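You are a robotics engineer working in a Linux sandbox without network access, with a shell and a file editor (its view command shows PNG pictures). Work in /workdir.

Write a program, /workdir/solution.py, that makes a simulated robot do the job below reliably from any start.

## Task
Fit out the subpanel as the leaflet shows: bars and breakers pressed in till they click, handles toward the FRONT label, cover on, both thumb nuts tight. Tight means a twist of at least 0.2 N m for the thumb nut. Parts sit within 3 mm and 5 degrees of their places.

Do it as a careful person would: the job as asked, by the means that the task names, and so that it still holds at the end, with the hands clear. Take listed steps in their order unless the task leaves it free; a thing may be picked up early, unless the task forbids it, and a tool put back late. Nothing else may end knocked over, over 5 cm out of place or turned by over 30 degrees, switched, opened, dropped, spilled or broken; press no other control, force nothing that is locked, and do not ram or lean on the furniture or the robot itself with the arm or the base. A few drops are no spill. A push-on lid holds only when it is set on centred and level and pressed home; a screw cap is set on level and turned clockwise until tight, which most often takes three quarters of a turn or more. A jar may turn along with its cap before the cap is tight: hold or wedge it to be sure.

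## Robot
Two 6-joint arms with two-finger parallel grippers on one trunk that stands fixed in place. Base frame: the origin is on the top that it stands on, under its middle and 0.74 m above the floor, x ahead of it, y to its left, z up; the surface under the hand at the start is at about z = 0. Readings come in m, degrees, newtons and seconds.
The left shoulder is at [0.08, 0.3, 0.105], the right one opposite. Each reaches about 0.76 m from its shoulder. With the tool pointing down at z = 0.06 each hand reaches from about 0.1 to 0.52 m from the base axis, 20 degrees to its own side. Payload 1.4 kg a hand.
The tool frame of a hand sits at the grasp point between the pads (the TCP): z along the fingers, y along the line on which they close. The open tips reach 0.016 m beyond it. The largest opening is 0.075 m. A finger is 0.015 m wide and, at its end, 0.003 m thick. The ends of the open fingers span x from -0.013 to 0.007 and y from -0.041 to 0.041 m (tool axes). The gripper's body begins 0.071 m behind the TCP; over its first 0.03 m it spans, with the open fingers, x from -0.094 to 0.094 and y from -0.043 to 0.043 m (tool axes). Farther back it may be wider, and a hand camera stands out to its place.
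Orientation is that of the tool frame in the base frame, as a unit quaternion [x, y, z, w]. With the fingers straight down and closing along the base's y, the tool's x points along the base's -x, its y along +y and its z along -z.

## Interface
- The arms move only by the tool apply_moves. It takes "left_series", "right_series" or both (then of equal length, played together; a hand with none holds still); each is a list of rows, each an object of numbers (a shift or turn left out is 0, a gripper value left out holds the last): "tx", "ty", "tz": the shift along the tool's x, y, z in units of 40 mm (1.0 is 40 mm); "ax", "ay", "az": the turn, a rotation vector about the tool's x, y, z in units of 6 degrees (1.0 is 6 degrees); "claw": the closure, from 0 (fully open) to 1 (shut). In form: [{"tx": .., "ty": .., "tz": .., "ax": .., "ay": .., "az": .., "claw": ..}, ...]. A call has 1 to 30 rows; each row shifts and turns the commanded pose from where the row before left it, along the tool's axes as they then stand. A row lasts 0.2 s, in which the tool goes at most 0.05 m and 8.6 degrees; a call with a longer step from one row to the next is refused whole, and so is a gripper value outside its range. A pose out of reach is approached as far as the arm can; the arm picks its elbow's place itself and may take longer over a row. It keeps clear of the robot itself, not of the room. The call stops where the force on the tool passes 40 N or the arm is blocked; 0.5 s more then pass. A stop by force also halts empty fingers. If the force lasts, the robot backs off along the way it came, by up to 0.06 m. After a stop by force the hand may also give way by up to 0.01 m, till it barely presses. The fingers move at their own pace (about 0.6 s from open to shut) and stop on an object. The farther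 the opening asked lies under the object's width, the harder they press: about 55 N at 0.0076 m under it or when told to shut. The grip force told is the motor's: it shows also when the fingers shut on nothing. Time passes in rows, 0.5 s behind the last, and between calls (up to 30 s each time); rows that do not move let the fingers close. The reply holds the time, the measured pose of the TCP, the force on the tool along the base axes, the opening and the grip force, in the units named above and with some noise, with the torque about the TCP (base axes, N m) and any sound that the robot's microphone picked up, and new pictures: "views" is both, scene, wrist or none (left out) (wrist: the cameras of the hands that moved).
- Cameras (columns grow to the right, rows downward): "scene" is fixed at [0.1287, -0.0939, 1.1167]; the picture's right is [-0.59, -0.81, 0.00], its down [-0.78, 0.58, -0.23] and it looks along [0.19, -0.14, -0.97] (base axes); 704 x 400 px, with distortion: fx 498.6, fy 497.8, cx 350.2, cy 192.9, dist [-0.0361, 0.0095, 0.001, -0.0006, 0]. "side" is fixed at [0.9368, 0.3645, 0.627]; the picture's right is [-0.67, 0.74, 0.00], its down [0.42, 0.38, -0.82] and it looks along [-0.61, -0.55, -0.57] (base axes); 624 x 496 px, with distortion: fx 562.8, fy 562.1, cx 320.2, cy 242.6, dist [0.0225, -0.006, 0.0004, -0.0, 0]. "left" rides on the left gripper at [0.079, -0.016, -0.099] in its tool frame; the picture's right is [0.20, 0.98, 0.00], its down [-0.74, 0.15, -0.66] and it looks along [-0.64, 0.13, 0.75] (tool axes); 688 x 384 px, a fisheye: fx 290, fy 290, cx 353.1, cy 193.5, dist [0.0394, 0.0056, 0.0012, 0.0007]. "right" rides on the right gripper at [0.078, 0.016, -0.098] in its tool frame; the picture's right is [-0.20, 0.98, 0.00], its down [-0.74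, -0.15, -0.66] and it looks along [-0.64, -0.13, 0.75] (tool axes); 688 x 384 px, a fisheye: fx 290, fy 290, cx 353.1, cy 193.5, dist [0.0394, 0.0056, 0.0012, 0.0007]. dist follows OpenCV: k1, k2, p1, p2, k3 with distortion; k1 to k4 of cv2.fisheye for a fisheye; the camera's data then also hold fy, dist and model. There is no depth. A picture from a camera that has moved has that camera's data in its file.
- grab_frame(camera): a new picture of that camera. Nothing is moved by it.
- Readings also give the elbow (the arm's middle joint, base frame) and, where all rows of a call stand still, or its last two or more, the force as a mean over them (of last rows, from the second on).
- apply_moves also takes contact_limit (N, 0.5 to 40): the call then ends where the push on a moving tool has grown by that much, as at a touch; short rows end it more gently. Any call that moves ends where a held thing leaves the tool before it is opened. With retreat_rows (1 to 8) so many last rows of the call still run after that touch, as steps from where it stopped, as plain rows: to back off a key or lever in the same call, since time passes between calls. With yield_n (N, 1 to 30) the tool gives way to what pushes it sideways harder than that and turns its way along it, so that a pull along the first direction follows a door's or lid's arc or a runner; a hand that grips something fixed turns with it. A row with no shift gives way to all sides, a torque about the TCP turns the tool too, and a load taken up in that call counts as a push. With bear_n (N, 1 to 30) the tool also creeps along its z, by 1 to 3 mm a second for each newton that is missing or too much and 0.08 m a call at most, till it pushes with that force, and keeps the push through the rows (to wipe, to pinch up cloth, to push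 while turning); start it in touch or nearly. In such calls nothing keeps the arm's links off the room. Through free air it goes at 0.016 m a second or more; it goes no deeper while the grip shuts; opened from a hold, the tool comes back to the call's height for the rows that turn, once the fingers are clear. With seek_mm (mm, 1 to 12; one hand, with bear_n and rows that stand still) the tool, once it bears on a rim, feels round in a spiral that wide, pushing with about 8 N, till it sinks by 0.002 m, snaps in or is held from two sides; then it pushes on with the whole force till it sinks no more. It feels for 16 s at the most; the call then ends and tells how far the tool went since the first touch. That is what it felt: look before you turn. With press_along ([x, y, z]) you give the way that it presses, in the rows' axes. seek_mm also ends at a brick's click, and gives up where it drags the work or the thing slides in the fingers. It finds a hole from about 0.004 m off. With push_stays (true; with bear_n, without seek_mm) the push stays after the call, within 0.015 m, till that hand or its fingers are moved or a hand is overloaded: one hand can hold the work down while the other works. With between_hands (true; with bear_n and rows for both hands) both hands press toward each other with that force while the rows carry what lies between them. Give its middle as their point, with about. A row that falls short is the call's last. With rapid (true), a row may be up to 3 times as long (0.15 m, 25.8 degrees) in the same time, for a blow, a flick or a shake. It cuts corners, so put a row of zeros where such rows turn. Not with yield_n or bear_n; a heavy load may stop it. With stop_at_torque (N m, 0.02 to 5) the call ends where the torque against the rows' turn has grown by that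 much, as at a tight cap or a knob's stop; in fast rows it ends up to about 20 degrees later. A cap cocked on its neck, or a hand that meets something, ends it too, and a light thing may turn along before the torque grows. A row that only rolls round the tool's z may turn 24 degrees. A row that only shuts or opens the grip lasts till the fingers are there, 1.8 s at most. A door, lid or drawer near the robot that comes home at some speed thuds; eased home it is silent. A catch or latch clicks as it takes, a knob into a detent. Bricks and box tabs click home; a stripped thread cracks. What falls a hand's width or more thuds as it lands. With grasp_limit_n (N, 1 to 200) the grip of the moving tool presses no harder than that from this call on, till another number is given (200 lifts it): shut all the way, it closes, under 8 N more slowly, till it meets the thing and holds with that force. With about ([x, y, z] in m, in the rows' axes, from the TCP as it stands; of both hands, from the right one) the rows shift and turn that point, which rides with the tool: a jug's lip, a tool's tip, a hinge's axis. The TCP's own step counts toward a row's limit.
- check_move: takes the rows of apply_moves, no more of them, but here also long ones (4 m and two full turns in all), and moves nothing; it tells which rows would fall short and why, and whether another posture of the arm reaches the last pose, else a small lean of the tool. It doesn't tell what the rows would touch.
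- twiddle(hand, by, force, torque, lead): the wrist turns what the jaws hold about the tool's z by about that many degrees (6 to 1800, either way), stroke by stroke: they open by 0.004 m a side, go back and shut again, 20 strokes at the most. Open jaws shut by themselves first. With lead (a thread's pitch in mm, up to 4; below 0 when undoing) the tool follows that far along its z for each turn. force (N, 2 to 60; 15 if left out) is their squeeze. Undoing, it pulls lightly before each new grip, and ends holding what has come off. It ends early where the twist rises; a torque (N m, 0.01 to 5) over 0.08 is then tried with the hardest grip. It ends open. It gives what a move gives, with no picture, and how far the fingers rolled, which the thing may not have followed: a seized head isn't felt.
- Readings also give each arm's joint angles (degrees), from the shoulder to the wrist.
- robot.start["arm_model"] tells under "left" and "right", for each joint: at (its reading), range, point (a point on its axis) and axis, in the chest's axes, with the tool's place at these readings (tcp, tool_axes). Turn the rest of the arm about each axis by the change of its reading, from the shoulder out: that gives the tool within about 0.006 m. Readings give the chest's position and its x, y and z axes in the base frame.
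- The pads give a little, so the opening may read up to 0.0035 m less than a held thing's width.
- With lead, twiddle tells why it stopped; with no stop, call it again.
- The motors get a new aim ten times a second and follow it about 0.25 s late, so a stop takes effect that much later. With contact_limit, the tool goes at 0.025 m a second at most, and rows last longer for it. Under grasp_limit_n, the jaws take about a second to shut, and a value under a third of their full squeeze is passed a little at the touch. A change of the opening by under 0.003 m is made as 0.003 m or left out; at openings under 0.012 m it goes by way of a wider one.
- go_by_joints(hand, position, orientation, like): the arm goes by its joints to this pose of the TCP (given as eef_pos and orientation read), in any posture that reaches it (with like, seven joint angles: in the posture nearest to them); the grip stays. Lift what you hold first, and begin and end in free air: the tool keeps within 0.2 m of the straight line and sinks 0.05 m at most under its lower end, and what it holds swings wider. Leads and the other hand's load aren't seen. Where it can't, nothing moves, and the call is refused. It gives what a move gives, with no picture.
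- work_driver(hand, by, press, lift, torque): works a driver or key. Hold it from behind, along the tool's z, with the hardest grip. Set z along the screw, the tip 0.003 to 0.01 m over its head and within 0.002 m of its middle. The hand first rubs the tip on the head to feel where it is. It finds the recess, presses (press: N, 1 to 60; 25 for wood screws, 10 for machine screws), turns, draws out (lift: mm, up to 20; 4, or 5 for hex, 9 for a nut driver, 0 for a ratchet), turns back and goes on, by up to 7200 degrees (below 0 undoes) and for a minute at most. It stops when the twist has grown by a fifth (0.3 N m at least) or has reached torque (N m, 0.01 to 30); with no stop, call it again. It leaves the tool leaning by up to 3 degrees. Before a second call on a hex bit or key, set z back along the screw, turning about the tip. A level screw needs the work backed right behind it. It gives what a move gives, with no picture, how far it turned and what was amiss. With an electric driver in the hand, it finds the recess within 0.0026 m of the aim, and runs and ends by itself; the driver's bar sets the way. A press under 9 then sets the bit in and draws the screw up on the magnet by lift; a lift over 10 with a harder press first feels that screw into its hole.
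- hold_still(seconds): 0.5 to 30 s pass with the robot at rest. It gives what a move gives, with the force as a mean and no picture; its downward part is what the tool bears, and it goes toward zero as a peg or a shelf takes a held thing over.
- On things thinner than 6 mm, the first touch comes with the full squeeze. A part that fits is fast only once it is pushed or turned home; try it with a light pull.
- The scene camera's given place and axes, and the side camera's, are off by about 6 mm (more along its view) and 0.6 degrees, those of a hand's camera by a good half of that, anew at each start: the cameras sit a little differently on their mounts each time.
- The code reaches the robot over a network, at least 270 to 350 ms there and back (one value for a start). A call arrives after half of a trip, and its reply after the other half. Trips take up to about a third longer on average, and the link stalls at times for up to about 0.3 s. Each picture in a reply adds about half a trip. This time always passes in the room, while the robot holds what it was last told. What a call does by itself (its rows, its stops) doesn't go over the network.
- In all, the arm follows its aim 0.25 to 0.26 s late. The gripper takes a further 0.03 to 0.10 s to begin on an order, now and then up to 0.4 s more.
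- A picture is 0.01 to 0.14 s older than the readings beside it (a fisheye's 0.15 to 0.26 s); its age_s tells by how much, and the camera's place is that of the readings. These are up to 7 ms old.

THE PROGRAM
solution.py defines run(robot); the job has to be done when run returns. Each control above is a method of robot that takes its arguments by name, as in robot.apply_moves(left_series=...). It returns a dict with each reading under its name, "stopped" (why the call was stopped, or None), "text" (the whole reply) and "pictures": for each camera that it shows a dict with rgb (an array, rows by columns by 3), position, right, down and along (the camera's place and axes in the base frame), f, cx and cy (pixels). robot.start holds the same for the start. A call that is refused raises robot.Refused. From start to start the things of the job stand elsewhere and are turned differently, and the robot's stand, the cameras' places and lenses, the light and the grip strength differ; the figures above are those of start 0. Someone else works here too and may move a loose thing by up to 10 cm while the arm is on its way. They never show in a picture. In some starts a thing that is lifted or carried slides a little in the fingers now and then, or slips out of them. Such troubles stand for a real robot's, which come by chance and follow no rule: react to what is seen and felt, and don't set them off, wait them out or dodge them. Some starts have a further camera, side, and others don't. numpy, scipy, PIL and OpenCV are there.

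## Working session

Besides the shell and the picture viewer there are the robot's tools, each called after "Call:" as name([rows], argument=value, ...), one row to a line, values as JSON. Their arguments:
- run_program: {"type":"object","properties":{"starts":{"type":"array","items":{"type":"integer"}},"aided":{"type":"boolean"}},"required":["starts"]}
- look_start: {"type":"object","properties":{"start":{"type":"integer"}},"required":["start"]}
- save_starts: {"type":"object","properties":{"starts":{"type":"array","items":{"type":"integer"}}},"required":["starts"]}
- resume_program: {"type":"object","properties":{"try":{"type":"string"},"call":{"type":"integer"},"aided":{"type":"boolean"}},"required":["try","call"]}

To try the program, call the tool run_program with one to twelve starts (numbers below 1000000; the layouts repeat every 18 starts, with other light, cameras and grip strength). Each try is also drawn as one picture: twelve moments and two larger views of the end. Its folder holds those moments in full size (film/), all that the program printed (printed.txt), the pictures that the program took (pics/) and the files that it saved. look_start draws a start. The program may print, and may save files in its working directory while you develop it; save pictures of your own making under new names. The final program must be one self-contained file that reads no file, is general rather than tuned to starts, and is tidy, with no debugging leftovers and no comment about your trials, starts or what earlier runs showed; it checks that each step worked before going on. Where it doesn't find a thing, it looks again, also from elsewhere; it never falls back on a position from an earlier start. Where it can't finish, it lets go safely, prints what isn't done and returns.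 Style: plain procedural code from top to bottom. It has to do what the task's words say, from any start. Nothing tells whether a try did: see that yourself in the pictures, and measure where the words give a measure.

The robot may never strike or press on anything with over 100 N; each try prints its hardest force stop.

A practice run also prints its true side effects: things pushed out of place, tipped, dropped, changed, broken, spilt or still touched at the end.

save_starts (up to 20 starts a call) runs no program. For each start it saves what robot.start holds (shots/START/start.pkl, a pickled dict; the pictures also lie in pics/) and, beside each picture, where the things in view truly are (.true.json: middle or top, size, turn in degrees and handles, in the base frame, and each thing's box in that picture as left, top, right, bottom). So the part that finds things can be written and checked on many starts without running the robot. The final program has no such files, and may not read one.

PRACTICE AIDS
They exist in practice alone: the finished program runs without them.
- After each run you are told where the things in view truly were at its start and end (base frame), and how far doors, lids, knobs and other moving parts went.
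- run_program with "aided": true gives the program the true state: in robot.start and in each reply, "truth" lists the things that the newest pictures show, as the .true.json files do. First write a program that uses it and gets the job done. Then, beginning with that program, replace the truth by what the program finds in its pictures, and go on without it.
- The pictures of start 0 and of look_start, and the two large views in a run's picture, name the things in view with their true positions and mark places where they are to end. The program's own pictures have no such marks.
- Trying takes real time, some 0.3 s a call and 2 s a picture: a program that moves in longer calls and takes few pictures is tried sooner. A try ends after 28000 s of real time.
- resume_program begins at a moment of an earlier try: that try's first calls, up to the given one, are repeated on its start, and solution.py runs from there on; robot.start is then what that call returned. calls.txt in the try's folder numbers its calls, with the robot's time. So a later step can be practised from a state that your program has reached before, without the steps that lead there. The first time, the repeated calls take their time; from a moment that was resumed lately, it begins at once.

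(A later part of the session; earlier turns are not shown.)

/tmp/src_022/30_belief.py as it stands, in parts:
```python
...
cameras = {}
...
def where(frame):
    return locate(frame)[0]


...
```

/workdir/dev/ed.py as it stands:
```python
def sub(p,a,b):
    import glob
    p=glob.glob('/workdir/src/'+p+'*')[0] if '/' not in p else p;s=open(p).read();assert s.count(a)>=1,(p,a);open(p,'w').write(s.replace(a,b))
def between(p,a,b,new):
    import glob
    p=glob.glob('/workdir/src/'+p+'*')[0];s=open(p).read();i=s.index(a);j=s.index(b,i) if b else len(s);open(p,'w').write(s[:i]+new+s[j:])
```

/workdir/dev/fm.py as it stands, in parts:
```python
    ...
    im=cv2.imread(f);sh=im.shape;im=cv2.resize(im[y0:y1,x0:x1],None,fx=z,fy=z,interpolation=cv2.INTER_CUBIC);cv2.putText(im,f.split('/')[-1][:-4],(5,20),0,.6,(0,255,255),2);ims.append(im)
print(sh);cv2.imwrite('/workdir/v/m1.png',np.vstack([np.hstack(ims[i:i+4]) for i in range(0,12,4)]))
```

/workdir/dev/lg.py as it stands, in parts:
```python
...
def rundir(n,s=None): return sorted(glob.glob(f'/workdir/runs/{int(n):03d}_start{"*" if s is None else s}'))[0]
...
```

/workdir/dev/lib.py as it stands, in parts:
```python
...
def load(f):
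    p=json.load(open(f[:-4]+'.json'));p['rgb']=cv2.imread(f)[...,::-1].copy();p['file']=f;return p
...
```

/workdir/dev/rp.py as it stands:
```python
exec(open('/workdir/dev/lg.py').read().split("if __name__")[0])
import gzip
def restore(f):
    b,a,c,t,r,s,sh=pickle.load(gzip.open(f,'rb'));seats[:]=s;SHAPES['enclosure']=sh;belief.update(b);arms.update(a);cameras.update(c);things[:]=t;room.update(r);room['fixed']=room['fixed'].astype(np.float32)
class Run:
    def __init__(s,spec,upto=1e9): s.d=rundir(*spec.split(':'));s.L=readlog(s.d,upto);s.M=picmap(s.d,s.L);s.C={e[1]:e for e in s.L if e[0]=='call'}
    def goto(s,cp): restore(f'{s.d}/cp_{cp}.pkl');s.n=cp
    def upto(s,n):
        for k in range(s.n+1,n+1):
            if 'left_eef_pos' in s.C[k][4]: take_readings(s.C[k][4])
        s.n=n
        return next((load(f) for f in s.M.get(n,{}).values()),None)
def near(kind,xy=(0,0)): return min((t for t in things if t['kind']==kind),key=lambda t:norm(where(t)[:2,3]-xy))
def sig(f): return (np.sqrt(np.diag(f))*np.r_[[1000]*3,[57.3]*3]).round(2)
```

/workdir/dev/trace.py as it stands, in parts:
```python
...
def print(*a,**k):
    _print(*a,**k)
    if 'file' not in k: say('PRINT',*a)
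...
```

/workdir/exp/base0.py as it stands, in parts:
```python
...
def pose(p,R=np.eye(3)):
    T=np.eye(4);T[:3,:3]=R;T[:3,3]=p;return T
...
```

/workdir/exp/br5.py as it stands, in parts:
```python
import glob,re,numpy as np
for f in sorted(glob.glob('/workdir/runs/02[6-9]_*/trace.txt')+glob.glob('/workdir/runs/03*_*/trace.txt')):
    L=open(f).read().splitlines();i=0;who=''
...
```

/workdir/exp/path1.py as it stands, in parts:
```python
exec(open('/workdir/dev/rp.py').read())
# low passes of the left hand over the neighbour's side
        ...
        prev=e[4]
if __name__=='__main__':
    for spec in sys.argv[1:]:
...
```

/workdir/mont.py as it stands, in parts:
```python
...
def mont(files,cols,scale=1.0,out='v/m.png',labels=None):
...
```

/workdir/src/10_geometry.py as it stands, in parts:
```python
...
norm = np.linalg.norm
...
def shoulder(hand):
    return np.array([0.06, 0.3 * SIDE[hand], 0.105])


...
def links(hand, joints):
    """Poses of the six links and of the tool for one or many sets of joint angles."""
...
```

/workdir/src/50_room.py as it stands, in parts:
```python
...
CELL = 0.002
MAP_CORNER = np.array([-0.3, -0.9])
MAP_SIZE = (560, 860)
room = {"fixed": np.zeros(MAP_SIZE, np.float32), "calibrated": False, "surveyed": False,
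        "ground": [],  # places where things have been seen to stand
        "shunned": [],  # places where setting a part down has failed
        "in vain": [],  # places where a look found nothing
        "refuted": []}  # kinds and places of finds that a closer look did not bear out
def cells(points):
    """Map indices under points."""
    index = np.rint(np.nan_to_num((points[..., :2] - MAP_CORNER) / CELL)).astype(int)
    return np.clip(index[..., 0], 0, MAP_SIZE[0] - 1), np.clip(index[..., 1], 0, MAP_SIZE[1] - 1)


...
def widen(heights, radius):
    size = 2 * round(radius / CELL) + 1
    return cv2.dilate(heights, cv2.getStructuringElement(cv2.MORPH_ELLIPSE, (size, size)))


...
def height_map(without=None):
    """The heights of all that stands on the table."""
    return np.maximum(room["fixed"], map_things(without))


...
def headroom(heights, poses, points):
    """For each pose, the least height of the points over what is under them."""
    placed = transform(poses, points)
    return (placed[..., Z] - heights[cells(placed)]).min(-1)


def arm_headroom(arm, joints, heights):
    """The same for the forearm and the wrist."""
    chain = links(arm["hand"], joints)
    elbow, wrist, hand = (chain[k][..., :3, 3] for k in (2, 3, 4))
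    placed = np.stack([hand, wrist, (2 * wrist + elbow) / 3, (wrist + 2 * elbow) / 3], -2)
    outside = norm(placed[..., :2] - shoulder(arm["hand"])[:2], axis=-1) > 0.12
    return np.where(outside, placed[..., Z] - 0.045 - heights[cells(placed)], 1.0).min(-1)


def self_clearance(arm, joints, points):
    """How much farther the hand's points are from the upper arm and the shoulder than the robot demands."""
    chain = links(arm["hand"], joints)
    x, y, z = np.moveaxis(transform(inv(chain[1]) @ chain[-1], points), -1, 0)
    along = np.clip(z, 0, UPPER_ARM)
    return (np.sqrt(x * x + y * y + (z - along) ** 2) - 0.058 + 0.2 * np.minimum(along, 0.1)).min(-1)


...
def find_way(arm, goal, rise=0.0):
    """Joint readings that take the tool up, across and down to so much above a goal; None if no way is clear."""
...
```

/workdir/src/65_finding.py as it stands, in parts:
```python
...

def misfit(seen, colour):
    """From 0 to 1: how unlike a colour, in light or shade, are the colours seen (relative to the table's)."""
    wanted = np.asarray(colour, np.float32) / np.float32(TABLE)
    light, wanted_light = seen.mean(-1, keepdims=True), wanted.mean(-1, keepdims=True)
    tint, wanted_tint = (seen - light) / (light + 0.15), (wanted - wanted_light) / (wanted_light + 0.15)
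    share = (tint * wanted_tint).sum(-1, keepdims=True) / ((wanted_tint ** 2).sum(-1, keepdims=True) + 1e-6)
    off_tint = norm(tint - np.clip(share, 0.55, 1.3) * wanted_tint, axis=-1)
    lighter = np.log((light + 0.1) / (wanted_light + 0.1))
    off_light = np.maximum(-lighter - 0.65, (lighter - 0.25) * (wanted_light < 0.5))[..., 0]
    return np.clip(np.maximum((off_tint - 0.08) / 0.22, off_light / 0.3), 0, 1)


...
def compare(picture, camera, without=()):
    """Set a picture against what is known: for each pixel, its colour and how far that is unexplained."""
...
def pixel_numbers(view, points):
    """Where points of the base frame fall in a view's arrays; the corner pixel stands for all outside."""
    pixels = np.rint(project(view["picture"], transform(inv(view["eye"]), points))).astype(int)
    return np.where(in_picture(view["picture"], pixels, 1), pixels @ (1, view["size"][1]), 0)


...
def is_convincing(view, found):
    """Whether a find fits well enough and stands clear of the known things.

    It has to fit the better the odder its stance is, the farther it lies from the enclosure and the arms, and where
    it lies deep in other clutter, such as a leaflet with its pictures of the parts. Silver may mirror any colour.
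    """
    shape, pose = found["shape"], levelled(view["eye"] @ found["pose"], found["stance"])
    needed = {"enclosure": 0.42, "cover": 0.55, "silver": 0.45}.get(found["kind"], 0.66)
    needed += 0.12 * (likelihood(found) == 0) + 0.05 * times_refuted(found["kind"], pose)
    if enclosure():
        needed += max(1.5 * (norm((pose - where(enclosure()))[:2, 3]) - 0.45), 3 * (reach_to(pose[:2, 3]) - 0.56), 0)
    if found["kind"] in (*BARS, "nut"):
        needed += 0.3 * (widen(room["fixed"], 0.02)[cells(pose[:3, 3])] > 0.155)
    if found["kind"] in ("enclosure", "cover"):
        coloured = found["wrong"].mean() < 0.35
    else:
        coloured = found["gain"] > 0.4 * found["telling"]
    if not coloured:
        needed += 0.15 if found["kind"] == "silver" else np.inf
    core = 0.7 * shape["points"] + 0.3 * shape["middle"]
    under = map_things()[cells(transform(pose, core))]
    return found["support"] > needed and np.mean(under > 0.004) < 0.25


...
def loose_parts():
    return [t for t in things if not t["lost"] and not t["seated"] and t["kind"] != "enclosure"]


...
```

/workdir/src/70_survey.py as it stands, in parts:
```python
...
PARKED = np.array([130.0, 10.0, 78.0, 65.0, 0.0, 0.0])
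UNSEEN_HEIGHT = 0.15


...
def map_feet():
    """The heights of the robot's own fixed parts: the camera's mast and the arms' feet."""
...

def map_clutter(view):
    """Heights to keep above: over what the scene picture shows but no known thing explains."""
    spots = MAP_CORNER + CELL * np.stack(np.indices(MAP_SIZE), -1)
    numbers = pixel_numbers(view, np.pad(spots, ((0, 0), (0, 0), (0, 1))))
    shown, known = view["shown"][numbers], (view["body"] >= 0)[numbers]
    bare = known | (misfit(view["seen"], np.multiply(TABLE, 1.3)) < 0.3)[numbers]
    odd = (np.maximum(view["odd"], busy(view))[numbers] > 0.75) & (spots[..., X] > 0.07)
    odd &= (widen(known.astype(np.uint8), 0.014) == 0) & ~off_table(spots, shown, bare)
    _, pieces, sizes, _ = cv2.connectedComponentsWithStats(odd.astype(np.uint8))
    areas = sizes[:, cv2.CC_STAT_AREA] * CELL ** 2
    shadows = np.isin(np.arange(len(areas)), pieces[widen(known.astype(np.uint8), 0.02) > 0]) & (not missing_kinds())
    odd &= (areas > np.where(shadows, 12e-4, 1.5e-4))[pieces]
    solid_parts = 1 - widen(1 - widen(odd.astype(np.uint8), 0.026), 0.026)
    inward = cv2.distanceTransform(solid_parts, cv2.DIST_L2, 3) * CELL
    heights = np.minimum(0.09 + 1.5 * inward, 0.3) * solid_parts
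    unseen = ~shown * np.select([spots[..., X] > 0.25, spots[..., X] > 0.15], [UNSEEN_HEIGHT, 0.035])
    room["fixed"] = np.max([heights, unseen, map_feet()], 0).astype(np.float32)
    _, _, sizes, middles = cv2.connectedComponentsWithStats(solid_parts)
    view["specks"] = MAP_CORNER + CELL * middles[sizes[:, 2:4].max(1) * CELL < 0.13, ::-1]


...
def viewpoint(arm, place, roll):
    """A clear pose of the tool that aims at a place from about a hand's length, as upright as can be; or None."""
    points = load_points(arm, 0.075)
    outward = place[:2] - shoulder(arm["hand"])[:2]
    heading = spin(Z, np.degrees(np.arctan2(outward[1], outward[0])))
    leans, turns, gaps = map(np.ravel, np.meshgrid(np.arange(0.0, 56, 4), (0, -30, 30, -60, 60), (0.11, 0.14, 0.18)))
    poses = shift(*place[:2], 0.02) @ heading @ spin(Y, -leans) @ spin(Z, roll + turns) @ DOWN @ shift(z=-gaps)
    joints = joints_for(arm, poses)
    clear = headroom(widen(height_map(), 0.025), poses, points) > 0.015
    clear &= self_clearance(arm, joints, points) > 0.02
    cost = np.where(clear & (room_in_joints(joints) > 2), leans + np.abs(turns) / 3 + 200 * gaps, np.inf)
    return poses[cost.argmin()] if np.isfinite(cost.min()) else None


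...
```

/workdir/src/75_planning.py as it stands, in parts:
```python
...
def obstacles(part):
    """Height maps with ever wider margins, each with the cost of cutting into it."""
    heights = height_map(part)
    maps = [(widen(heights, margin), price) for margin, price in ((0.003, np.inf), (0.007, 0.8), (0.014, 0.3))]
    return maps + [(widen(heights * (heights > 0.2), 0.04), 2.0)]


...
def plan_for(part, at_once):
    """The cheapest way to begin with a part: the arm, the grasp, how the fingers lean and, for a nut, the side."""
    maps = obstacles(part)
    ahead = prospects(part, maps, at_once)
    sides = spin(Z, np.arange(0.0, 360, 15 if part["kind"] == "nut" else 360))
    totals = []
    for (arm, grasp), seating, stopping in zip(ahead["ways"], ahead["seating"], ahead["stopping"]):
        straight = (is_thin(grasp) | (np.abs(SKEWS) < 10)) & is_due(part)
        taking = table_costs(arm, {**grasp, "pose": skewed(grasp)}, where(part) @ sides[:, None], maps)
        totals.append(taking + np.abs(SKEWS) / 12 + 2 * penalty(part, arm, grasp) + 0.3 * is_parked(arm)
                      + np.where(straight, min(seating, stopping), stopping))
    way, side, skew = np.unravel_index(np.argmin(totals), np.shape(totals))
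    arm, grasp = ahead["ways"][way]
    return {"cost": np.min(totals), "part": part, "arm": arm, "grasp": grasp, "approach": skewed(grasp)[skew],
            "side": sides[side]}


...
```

```bash
cd /workdir && cp -r src src_bak_037 && cat > /tmp/e1.py <<'EOF'
exec(open('/workdir/dev/ed.py').read())
sub('70_', 'UNSEEN_HEIGHT = 0.15\n', 'TALL = 0.21  # the height taken for what is not seen, and for things that are no part of the job\n')
sub('90_', 'UNSEEN_HEIGHT', 'TALL')
sub('70_', '''def map_clutter(view):
    """Heights to keep above: over what the scene picture shows but no known thing explains."""
''', '''def is_broad(patches, radius):
    """What is left of patches on the map where a disc fits into them."""
    return widen(1 - widen(1 - patches.astype(np.uint8), radius), radius)


def map_clutter(view):
    """Heights to keep above: over what the scene picture hides, and over what it shows but no known thing explains.

    The wider such a patch is, the higher it is taken to be; one of a strong colour is neither paper nor a part.
    """
''')
between('70_', '    solid_parts = 1 - widen(1 - widen(odd', '    _, _, sizes, middles', '''    solid_parts = 1 - is_broad(~odd, 0.026)
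    room["depth in clutter"] = cv2.distanceTransform(solid_parts, cv2.DIST_L2, 3) * CELL
    heights = np.minimum(0.09 + 1.5 * room["depth in clutter"], 0.3) * solid_parts
    strangers = widen(is_broad(odd & (norm(tint_of(view["seen"]), axis=1) > 0.3)[numbers], 0.014), 0.01)
    unseen = ~shown * np.select([spots[..., X] > np.where(numbers, 0.25, 0.18), spots[..., X] > 0.15], [TALL, 0.035])
    room["fixed"] = np.max([heights, TALL * strangers, unseen, map_feet()], 0).astype(np.float32)
''')
sub('65_', '''def misfit(seen, colour):''', '''def tint_of(colours):
    light = colours.mean(-1, keepdims=True)
    return (colours - light) / (light + 0.15)


def misfit(seen, colour):''')
sub('65_', '''    tint, wanted_tint = (seen - light) / (light + 0.15), (wanted - wanted_light) / (wanted_light + 0.15)
''', '''    tint, wanted_tint = tint_of(seen), tint_of(wanted)
''')
sub('65_', '''widen(room["fixed"], 0.02)[cells(pose[:3, 3])] > 0.155)''', '''room["depth in clutter"][cells(pose[:3, 3])] > 0.023)''')
sub('50_', '''room = {"fixed": np.zeros(MAP_SIZE, np.float32), "calibrated": False, "surveyed": False,
''', '''room = {"fixed": np.zeros(MAP_SIZE, np.float32), "depth in clutter": np.zeros(MAP_SIZE, np.float32),
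        "calibrated": False, "surveyed": False,
''')
sub('75_', 'heights * (heights > 0.2)', 'heights * (heights > TALL + 0.01)')
EOF
python /tmp/e1.py && cat > exp/kit5.py <<'EOF'
exec(open('/workdir/dev/rp.py').read())
SPECS='037:90 032:73 032:74 037:93 032:76 032:77 032:78 037:79 037:80 037:81 037:82 037:83 031:66 031:67 031:68 037:105 031:70 031:71'.split()
def first_pick(spec):
    d=rundir(*spec.split(':'))
    for l in open(d+'/trace.txt'):
        if '== ' in l and 'cost' in l: return int(l[1:l.index(']')])
def post_survey(spec):
    cp=first_pick(spec);R=Run(spec,cp);R.goto(cp)
    n=max(k for k,v in R.M.items() if 'scene' in v and k<=cp)
    pic=load(R.M[n]['scene']);return R,cp,pic
def colour_map(H):
    im=cv2.applyColorMap(np.uint8(np.clip(H/0.3,0,1)*255),cv2.COLORMAP_TURBO);return np.ascontiguousarray(im[::-1,::-1][60:440])
if __name__=='__main__':
    ims=[];lab=[]
    for k in map(int,sys.argv[1:]):
        R,cp,pic=post_survey(SPECS[k]);old=height_map()
        view=compare(pic,cameras['scene']);map_clutter(view)
        ims+=[colour_map(old),colour_map(height_map())];lab+=[f'{k} old',f'{k} new']
    mont(ims,2,0.6,'v/m1.png',lab)
EOF
OMP_NUM_THREADS=1 python exp/kit5.py 9 10 12 8 1 0
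```

```text
(no output)
```

View /workdir/v/m1.png

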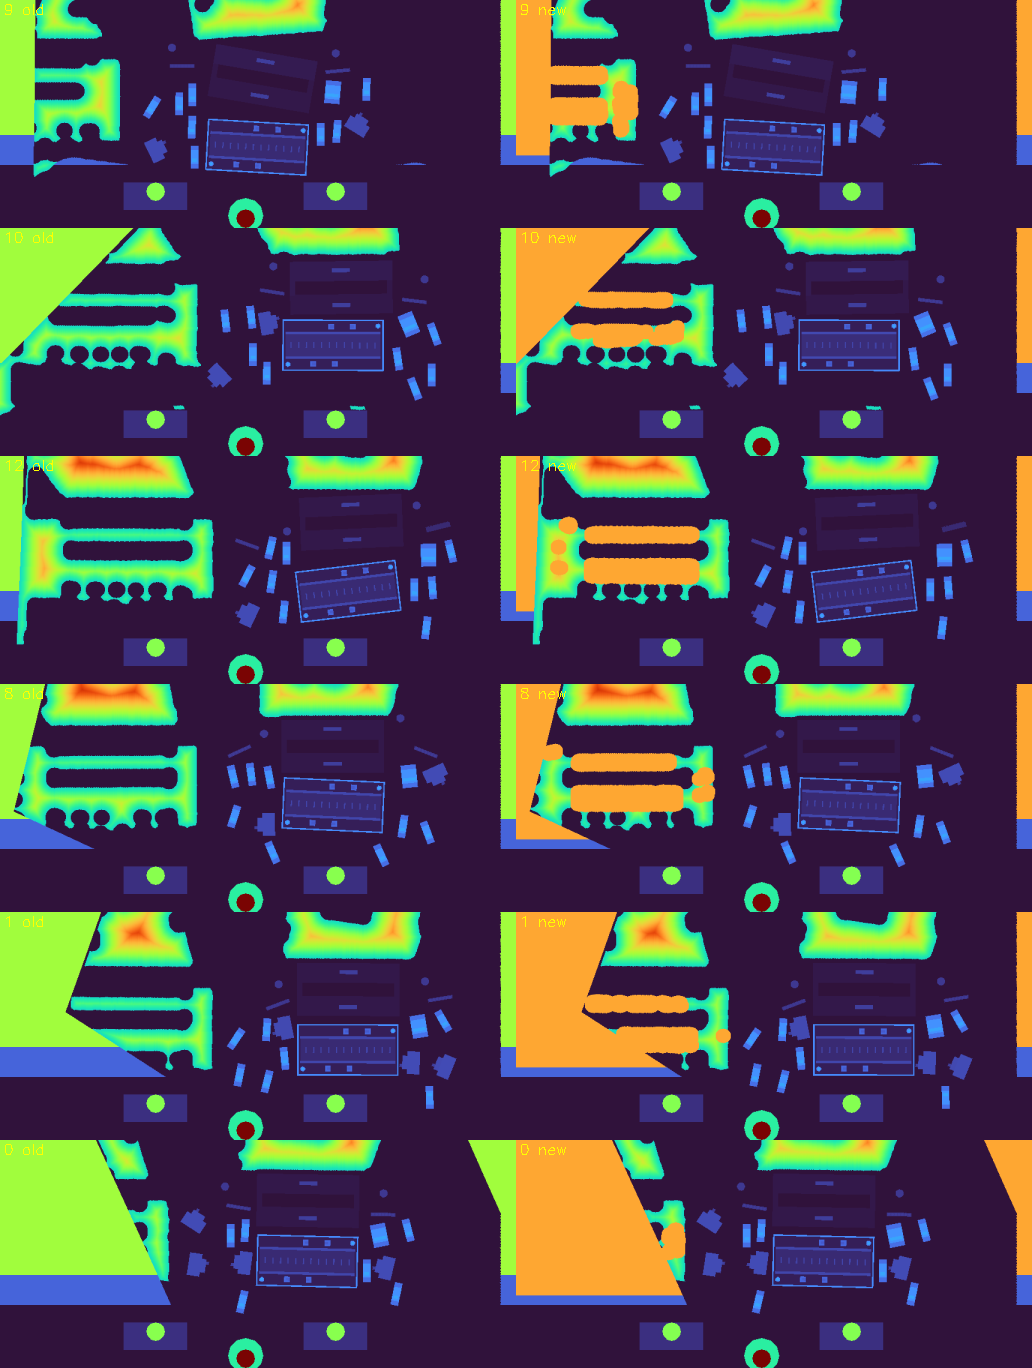

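```bash
cd /workdir && cat > exp/kit6.py <<'EOF'
exec(open('/workdir/exp/kit5.py').read().split("if __name__")[0])
ims=[];lab=[]
for k in map(int,sys.argv[1:]):
    R,cp,pic=post_survey(SPECS[k]);ims.append(pic['rgb'][...,::-1].copy());lab.append(str(k))
mont(ims,2,1,'v/m1.png',lab)
EOF
OMP_NUM_THREADS=1 python exp/kit6.py 9 10 12 0
```

```text
(no output)
```

View /workdir/v/m1.png

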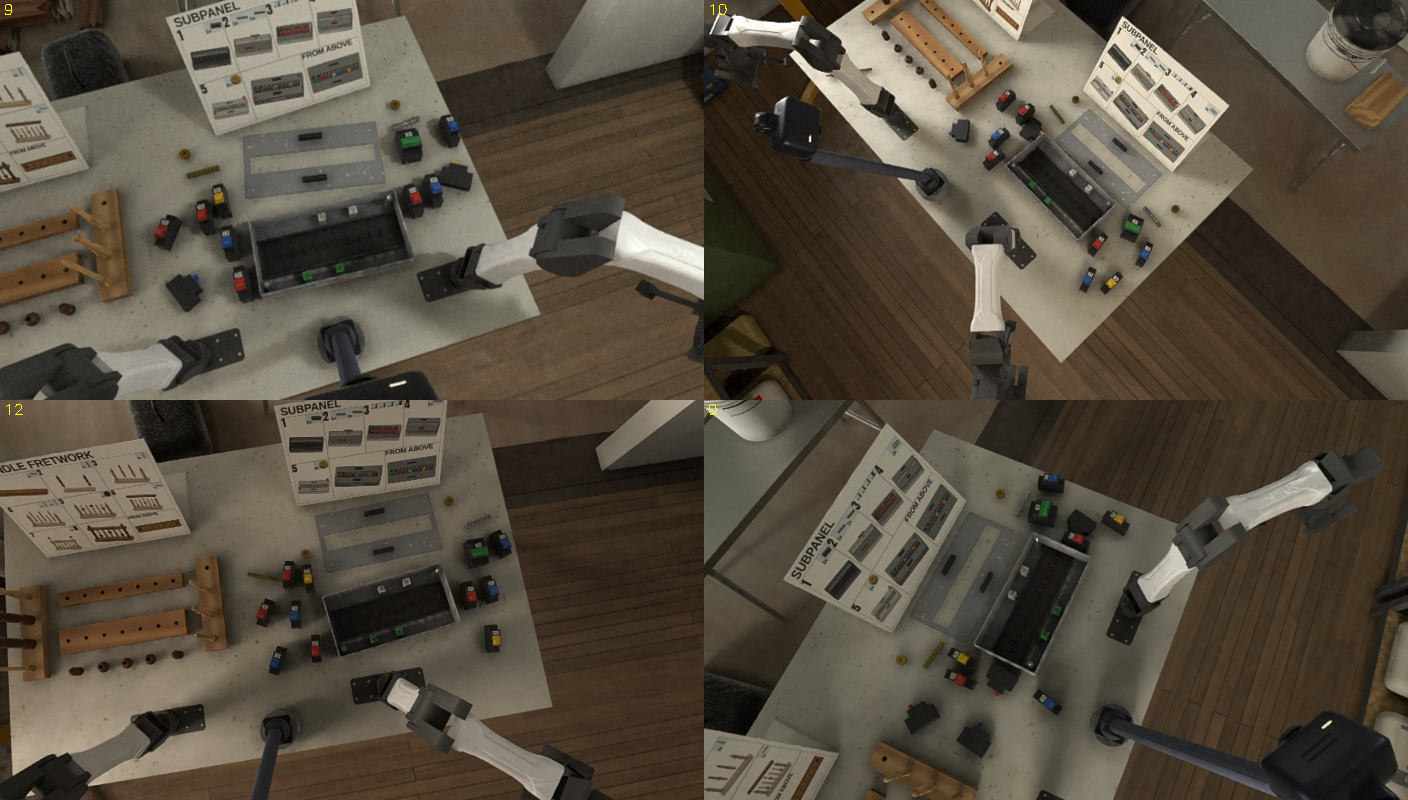

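```bash
cd /workdir && cat > exp/kit7.py <<'EOF'
exec(open('/workdir/exp/kit5.py').read().split("if __name__")[0])
ims=[];lab=[]
for k in map(int,sys.argv[1:]):
    R,cp,pic=post_survey(SPECS[k]);view=compare(pic,cameras['scene'])
    spots = MAP_CORNER + CELL * np.stack(np.indices(MAP_SIZE), -1)
    numbers = pixel_numbers(view, np.pad(spots, ((0, 0), (0, 0), (0, 1))))
    t=norm(tint_of(view['seen']),axis=1)[numbers];o=view['odd'][numbers]
    ims+=[colour_map(t*.3/.6),colour_map(o*.3)];lab+=[str(k)]*2
mont(ims,2,.7,'v/m1.png',lab)
EOF
OMP_NUM_THREADS=1 python exp/kit7.py 9 10 12 0
```

```text
(no output)
```

View /workdir/v/m1.png

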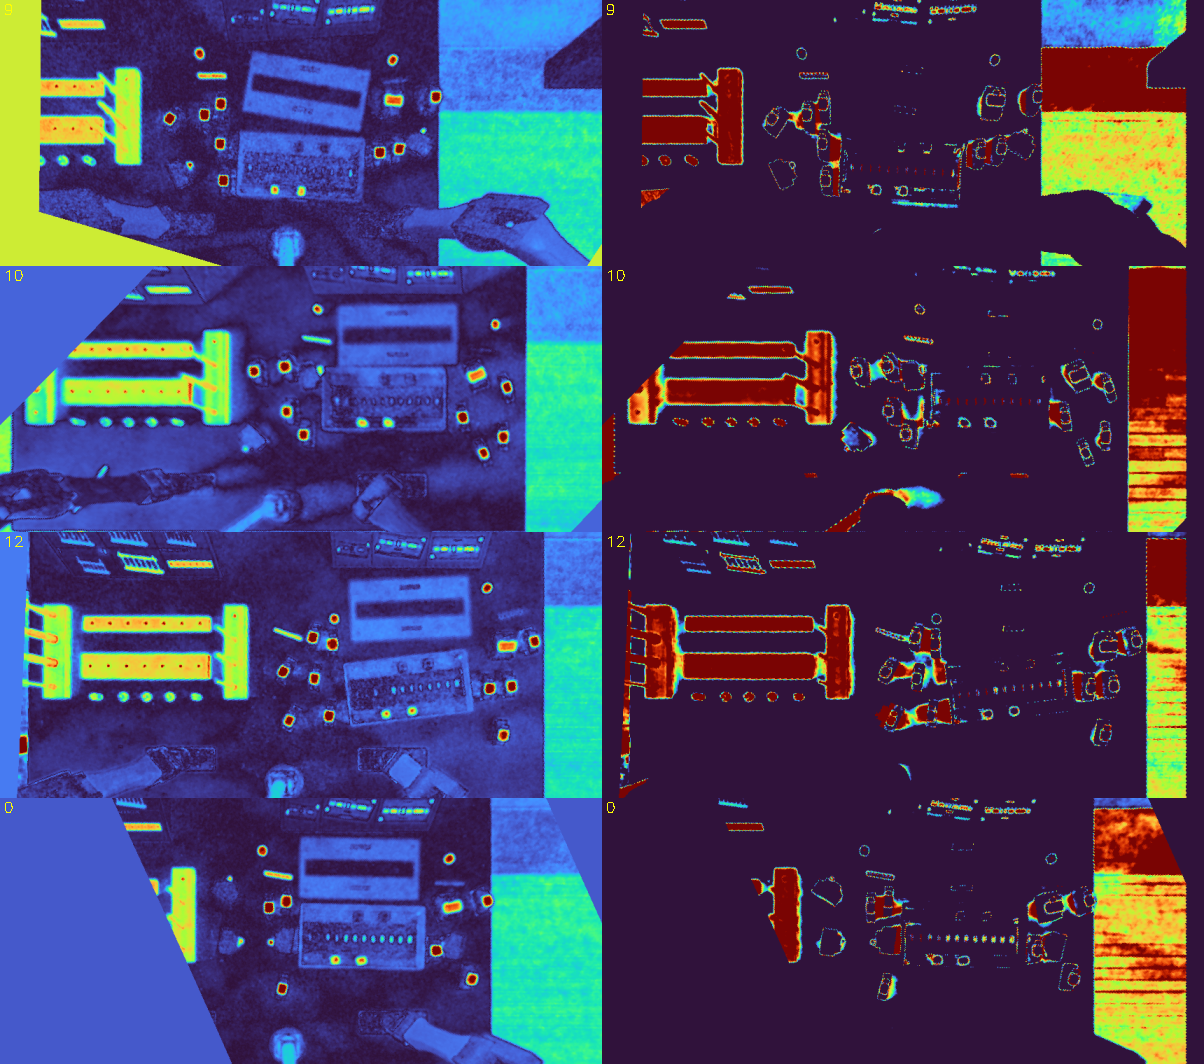

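```bash
cd /workdir && cat > /tmp/e2.py <<'EOF'
exec(open('/workdir/dev/ed.py').read())
sub('70_', '''    strangers = widen(is_broad(odd & (norm(tint_of(view["seen"]), axis=1) > 0.3)[numbers], 0.014), 0.01)
''', '''    strangers = is_broad(solid_parts & (norm(tint_of(view["seen"]), axis=1) > 0.2)[numbers], 0.02)
''')
EOF
python /tmp/e2.py && cat > exp/kit8.py <<'EOF'
exec(open('/workdir/exp/kit5.py').read().split("if __name__")[0])
ims=[];lab=[]
for k in range(18):
    R,cp,pic=post_survey(SPECS[k]);view=compare(pic,cameras['scene']);map_clutter(view)
    ims+=[colour_map(height_map())];lab+=[f'{k}']
    pickle.dump((room['fixed'].astype(np.float16),R.d,cp),open(f'/tmp/map_{k}.pkl','wb'))
mont(ims,3,0.55,'v/m1.png',lab)
EOF
OMP_NUM_THREADS=1 python exp/kit8.py
```

```text
(no output)
```

View /workdir/v/m1.png

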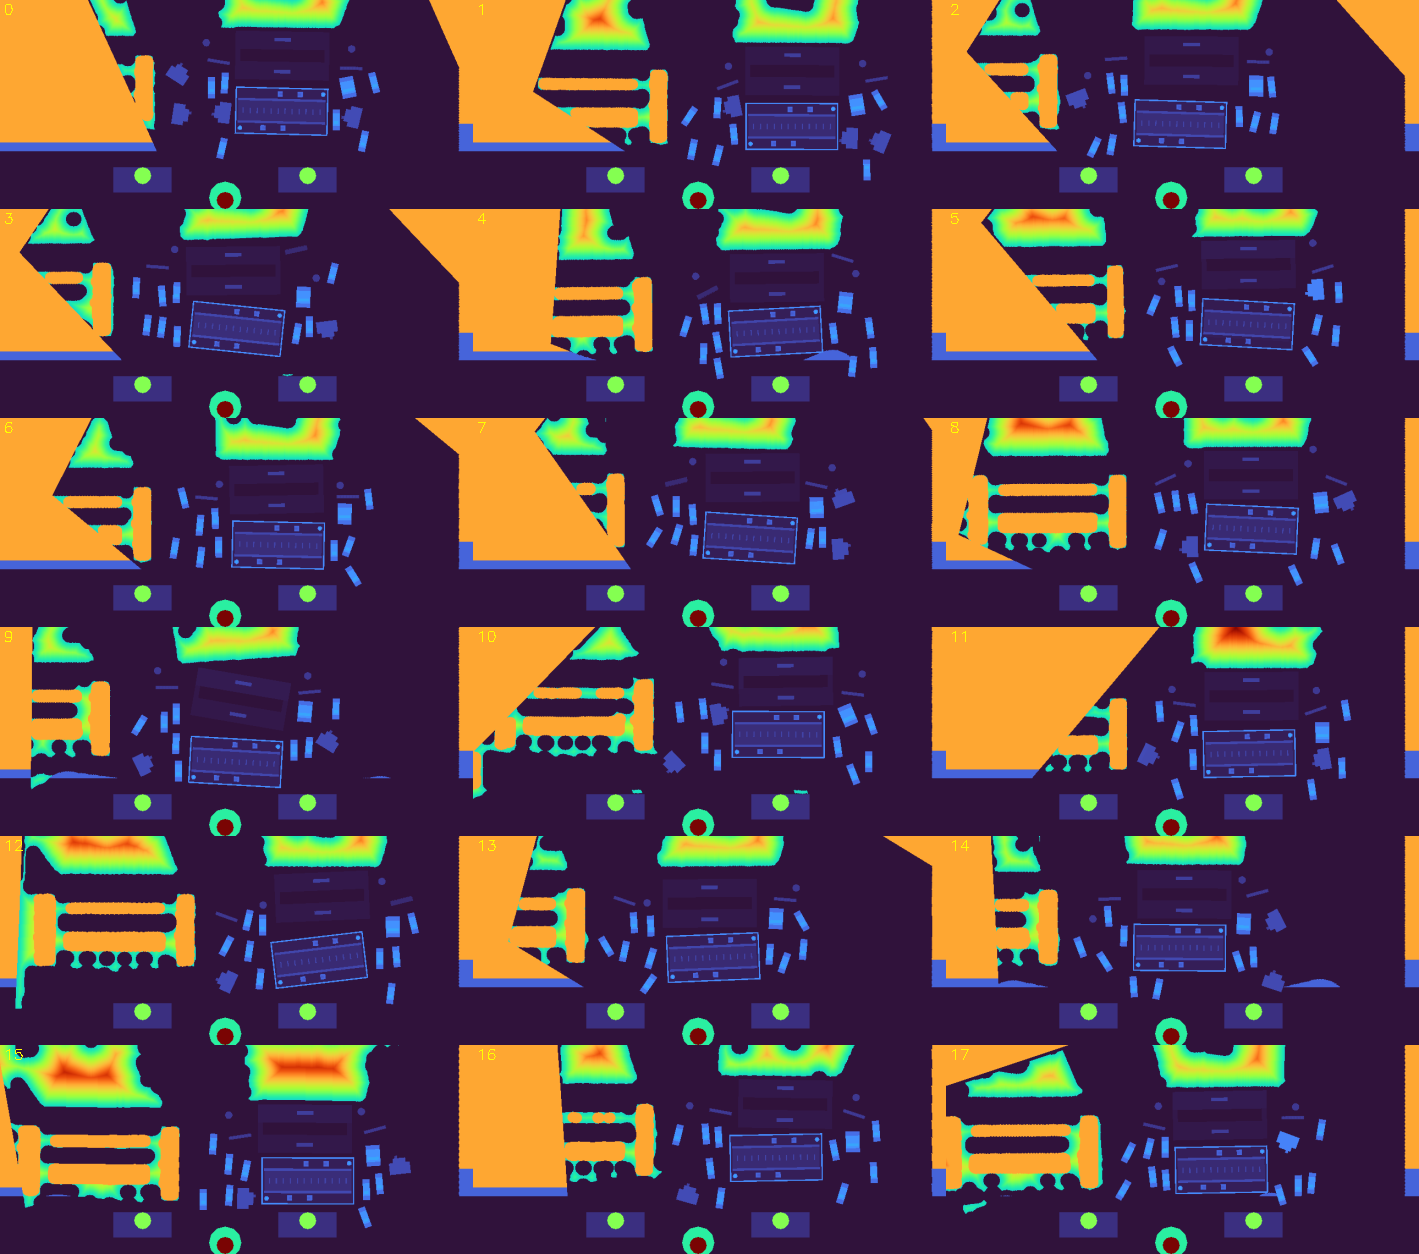

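```bash
cd /workdir && cat > /tmp/e3.py <<'EOF'
exec(open('/workdir/dev/ed.py').read())
between('50_', 'def arm_headroom', 'def self_clearance', '''def arm_headroom(arm, joints, heights):
    """The same for the arm, from its shoulder to its wrist."""
    chain = links(arm["hand"], joints)
    spine = np.concatenate([np.linspace(chain[k][..., :3, 3], chain[k + 1][..., :3, 3], count)
                            for k, count in ((1, 5), (2, 7), (3, 2))])
    placed = np.concatenate([spine + side * chain[0][..., :3, Y] for side in (-0.025, 0.025)])
    outside = norm(placed[..., :2] - shoulder(arm["hand"])[:2], axis=-1) > 0.12
    return np.where(outside, placed[..., Z] - 0.04 - heights[cells(placed)], 1.0).min(0)


''')
sub('70_', '''    leans, turns, gaps = map(np.ravel, np.meshgrid(np.arange(0.0, 56, 4), (0, -30, 30, -60, 60), (0.11, 0.14, 0.18)))
''', '''    options = np.meshgrid(np.arange(0.0, 56, 4), (0, -30, 30, -60, 60), (0.11, 0.14, 0.18, 0.23))
    leans, turns, gaps = map(np.ravel, options)
''')
sub('70_', '''    clear = headroom(widen(height_map(), 0.025), poses, points) > 0.015
''', '''    heights = widen(height_map(), 0.025)
    clear = (headroom(heights, poses, points) > 0.015) & (arm_headroom(arm, joints, heights) > 0.01)
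''')
EOF
python /tmp/e3.py && cat > exp/kit9.py <<'EOF'
exec(open('/workdir/exp/kit5.py').read().split("if __name__")[0])
new_ah=arm_headroom
_s=open('/workdir/src_bak_037/50_room.py').read();exec(_s[_s.index('def arm_headroom'):_s.index('def self_clearance')]);old_ah=arm_headroom
def is_due(p): return True
for k in map(int,sys.argv[1:]):
    R,cp,pic=post_survey(SPECS[k]);old=room['fixed'].copy();new=pickle.load(open(f'/tmp/map_{k}.pkl','rb'))[0].astype(np.float32)
    P=sorted(loose_parts(),key=lambda p:-where(p)[1,3]);P=P[:4]+[p for p in P[4:] if p['kind'] in ('cover','nut','brass','silver')]
    out=[]
    for p in P:
        r=[]
        for m,ah in ((old,old_ah),(new,new_ah)):
            room['fixed']=m;arm_headroom=ah;pl=plan_for(p,True)
            if pl['cost']>1.5: pl=plan_for(p,False)
            r.append(pl)
        pl=r[1];arm=pl['arm'];w='-'
        if np.isfinite(pl['cost']):
            goal=where(p)@pl['side']@pl['approach'];arm['width']=pl['grasp']['opening'];w='ok' if find_way(arm,goal,0.045) is not None else 'NOWAY'
        out.append(f"{p['kind'][:3]} {r[0]['cost']:.1f}{r[0]['arm']['hand'][0]}>{r[1]['cost']:.1f}{arm['hand'][0]} {w}")
    print(k,' | '.join(out),flush=True)
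EOF
(OMP_NUM_THREADS=1 python exp/kit9.py 0 1 2 3 4 5 6 7 8 > /tmp/k9a.txt 2>&1 & OMP_NUM_THREADS=1 python exp/kit9.py 9 10 11 12 13 14 15 16 17 > /tmp/k9b.txt 2>&1; wait); cat /tmp/k9a.txt /tmp/k9b.txt
```

```text
0 blu 2.4r>2.7r ok | red 3.6l>3.6l ok | nut 1.2l>1.6l ok | red 1.6l>1.6l ok | bra 1.9l>2.1l ok | cov 0.3r>0.3r ok | sil 1.4r>1.4r ok | nut 0.5r>0.5r ok
1 red 1.5l>2.3r ok | blu 0.4r>0.7r ok | red 0.4r>0.4r ok | blu 0.4r>0.4r ok | bra 1.1r>1.1r ok | nut 0.4r>0.4r ok | cov 0.4r>0.4r ok | nut 1.0r>1.0r ok | sil 0.9r>0.9r ok
2 red 6.8l>8.6l ok | nut 0.4l>0.4l ok | blu 2.5r>2.5r ok | red 0.4l>0.4l ok | bra 0.6l>0.6l ok | cov 0.5r>0.5r ok | sil 0.7r>0.7r ok | nut 0.3r>0.3r ok
3 red 0.6l>1.5l ok | blu 1.0l>1.0l ok | bra 0.7l>0.7l ok | blu 1.0l>1.0l ok | nut 0.6l>0.6l ok | cov 0.5r>0.5r ok | sil 4.9r>4.9r ok | nut 0.6r>0.6r ok
4 red 0.5r>0.5r ok | nut 0.6r>0.6r ok | blu 0.5r>0.5r ok | red 0.5r>0.5r ok | bra 6.2r>6.2r ok | cov 0.5r>0.5r ok | sil 1.6r>1.6r ok | nut 0.4r>0.4r ok
5 red 1.5l>1.5l ok | nut 0.3r>0.3r ok | bra 0.7r>0.7r ok | blu 0.3r>0.3r ok | cov 0.4r>0.4r ok | nut 2.4r>2.4r ok | sil 1.7r>1.7r ok
6 blu 1.7l>2.0l ok | red infl>infl - | red 0.9r>0.9r ok | blu 0.3r>0.3r ok | bra 1.4r>1.4r ok | nut 0.3r>0.3r ok | cov 0.4r>0.4r ok | nut 0.3r>0.3r ok | sil 1.9r>1.9r ok
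7 blu 1.5l>1.5l ok | red 1.5l>1.5l ok | bra 5.0r>5.0r ok | red 1.5l>1.5l ok | nut 1.9l>1.9l ok | cov 0.3r>0.3r ok | sil 0.5r>0.5r ok | nut 0.3r>0.3r ok
8 red 1.1r>1.1r ok | blu 0.4r>0.4r ok | bra 1.4r>1.4r ok | red 0.6r>0.6r ok | nut 1.3r>1.3r ok | cov 0.3r>0.3r ok | nut 2.7r>2.7r ok | sil 1.0r>1.0r ok
9 blu 7.6l>7.6l ok | red 1.3l>1.8l ok | nut 0.4l>0.4l ok | red 0.4l>0.4l ok | bra 0.6l>0.6l ok | cov 0.4r>0.4r ok | nut 0.3r>0.3r ok | sil 0.9r>0.9r ok
10 blu 3.6l>3.6l ok | red 1.6l>1.6l ok | red 0.8r>0.8r ok | blu 0.4r>0.4r ok | bra 1.0r>1.0r ok | nut 2.2r>2.2r ok | cov 0.3r>0.3r ok | sil 1.0r>1.0r ok | nut 1.5r>1.5r ok
11 blu 2.7r>2.7r ok | red 1.7l>1.7l ok | nut 0.8r>0.8r ok | blu 1.1r>1.1r ok | bra 1.3r>1.3r ok | cov 0.6r>0.6r ok | sil 0.5r>0.5r ok | nut 0.4r>0.4r ok
12 red 0.4r>0.7r ok | bra 1.1r>1.1r ok | blu 3.5l>3.5l ok | red 0.4r>0.4r ok | nut 0.5r>0.5r ok | cov 0.4r>0.4r ok | nut 1.6r>1.6r ok | sil 6.0r>6.0r ok
13 red 1.0l>2.6l ok | blu infl>infl - | bra 0.8l>0.8l ok | red 1.0l>1.0l ok | nut 0.3l>0.3l ok | cov 0.4r>0.4r ok | sil 1.0r>1.0r ok | nut 0.4r>0.4r ok
14 red 0.7l>2.2l ok | nut 0.3l>0.3l ok | blu 1.4l>1.4l ok | red 0.7l>0.7l ok | bra 2.4l>2.4l ok | cov 0.5r>0.5r ok | nut 0.4r>0.4r ok | sil 0.7r>0.7r ok
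15 blu 1.5r>1.9l ok | red 0.7r>0.7r ok | red 0.5r>0.5r ok | nut 0.3r>0.3r ok | bra 3.6l>3.9l ok | cov 1.4r>1.4r ok | nut 2.4r>2.4r ok | sil 0.6r>0.6r ok
16 red 1.5l>1.5l ok | blu 3.5l>3.5l ok | nut 1.0r>1.0r ok | red 0.3r>0.3r ok | bra 0.7r>0.7r ok | cov 0.3r>0.3r ok | sil 0.6r>0.6r ok | nut 1.0r>1.0r ok
17 blu 1.5l>1.5r ok | red 1.5l>1.5l ok | red 1.4r>1.4r ok | blu 0.3r>0.3r ok | bra 0.7r>0.7r ok | nut 0.5l>0.5l ok | cov 0.4r>0.4r ok | sil 0.8r>0.8r ok | nut 0.3r>0.3r ok
```

```bash
cd /workdir && sed -n 95,191p src/30_belief.py
```

```text
def relative(frame, camera):
    """Pose of a frame in a camera, and its twist in its own axes for each error in the filter."""
    (pose, slope), (eye, eye_slope) = locate(frame), locate(camera)
    return inv(eye) @ pose, adjoint(inv(pose)) @ (slope - eye_slope)


def learn(frame, camera, fit):
    """Take a fitted pose of a frame in a camera into the filter."""
    slope = relative(frame, camera)[1]
    gain = belief["covariance"] @ slope.T @ inv(fit["prior"])
    covariance = belief["covariance"] - gain @ (fit["prior"] - fit["posterior"]) @ gain.T
    belief["covariance"] = (covariance + covariance.T) / 2
    for _ in range(2):
        correct(gain @ to_twist(inv(relative(frame, camera)[0]) @ fit["pose"]))


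def read_tool(reply, hand):
    pose = shift(*reply[hand + "_eef_pos"])
    pose[:3, :3] = Rotation.from_quat(reply[hand + "_orientation"]).as_matrix()
    return pose


def read_joints(reply, hand):
    """Joint angles from the readings, with their rounding evened out against the tool's pose."""
    told, side = reply[hand + "_joint angles"], SIDE[hand]
    joints = np.array([-side * told[0], told[1], told[3], told[4], side * (told[5] - 90), -side * told[6]])
    tool, read = forward(hand, joints), read_tool(reply, hand)
    miss = np.r_[read[:3, 3] - tool[:3, 3], to_twist(read @ inv(tool))[3:], np.zeros(6)]
    weight = np.repeat([1 / 6e-5, 1 / 9e-4, 1 / 7e-4, 1 / 7e-4], 3)
    slope = np.r_[jacobian(hand, joints), np.eye(6)]
    return joints + np.degrees(np.linalg.lstsq(slope * weight[:, None], miss * weight, rcond=None)[0])


def picture_pose(picture):
    pose = shift(*picture["position"])
    u, _, v = np.linalg.svd(np.array([picture["right"], picture["down"], picture["along"]]).T)
    pose[:3, :3] = u @ v
    return pose


def set_up(start):
    """Begin the filter with both arms and all cameras as they are read at the start."""
    belief.update(covariance=np.zeros((0, 0)), frames=[])
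    things.clear()
    cameras.clear()
    for hand in SIDE:
        foot = shift(*shoulder(hand)[:2])
        about_foot = adjoint(foot)
        base = new_frame(None, foot @ spin(Y, -0.8) @ inv(foot),
                         about_foot @ spread(8, 4, 2, 0.3, 0.7, 0.2) @ about_foot.T)
        arm = arms[hand] = new_frame(base, np.eye(4), TOOL_WANDER, hand=hand, joints=read_joints(start, hand),
                                     errors=JOINT_ERROR_MEAN.copy(), lash=np.zeros(6), sag=np.zeros(6),
                                     aim=read_tool(start, hand), adrift=True, holds=None, grasp=None, latched=False,
                                     width=None)
        arm["errors_at"] = grow_filter(np.diag(JOINT_ERROR_SIGMA.ravel() ** 2))
    for name, picture in start["pictures"].items():
        if name in arms:
            mount = inv(read_tool(start, name)) @ picture_pose(picture)
            cameras[name] = new_frame(arms[name], mount, spread(2.5, 2.5, 5, 0.35, 0.35, 0.35))
        else:
            cameras[name] = new_frame(None, picture_pose(picture), spread(5, 5, 10, 0.5, 0.5, 0.5))
    take_readings(start)


def take_readings(reply):
    """Follow the arms to their new readings; what was known of a tool's wander fades as it moves."""
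    for hand, arm in arms.items():
        joints = read_joints(reply, hand)
        distance, angle = apart(forward(hand, arm["joints"]), forward(hand, joints))
        kept = np.exp(-distance / 0.15 - angle / 45)
        belief["covariance"][arm["at"]] *= kept
        belief["covariance"][:, arm["at"]] *= kept
        loosen(arm, (1 - kept ** 2) * TOOL_WANDER)
        arm["pose"] = from_twist(kept * to_twist(arm["pose"]))
        arm["lash"] = np.clip(arm["lash"] + (joints - arm["joints"]) / 0.1, -1, 1)
        arm.update(joints=joints, features=joint_features(arm, joints), told=reply[hand + "_joint angles"])
        width = reply[hand + "_width"]
        if arm["width"] is None or abs(width - arm["width"]) > 2e-4:
            arm.update(width=width, shape=gripper_shape(width))


def joints_for(arm, pose):
    """The joint readings at which the tool truly has this pose (or these poses, near each other)."""
    joints = inverse(arm["hand"], inv(arm["parent"]["pose"]) @ pose @ inv(arm["pose"]))
    flat = joints.reshape(-1, 6)
    reached = flat[np.isfinite(flat).all(1)]
    features = joint_features(arm, reached[len(reached) // 2]) if len(reached) else arm["features"]
    return joints - (arm["errors"] * features).sum(0)


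def tool_at(arm, joints):
    """The true poses of the tool at these joint readings."""
    offset = (arm["errors"] * arm["features"]).sum(0)
    return arm["parent"]["pose"] @ forward(arm["hand"], joints + offset) @ arm["pose"]
```

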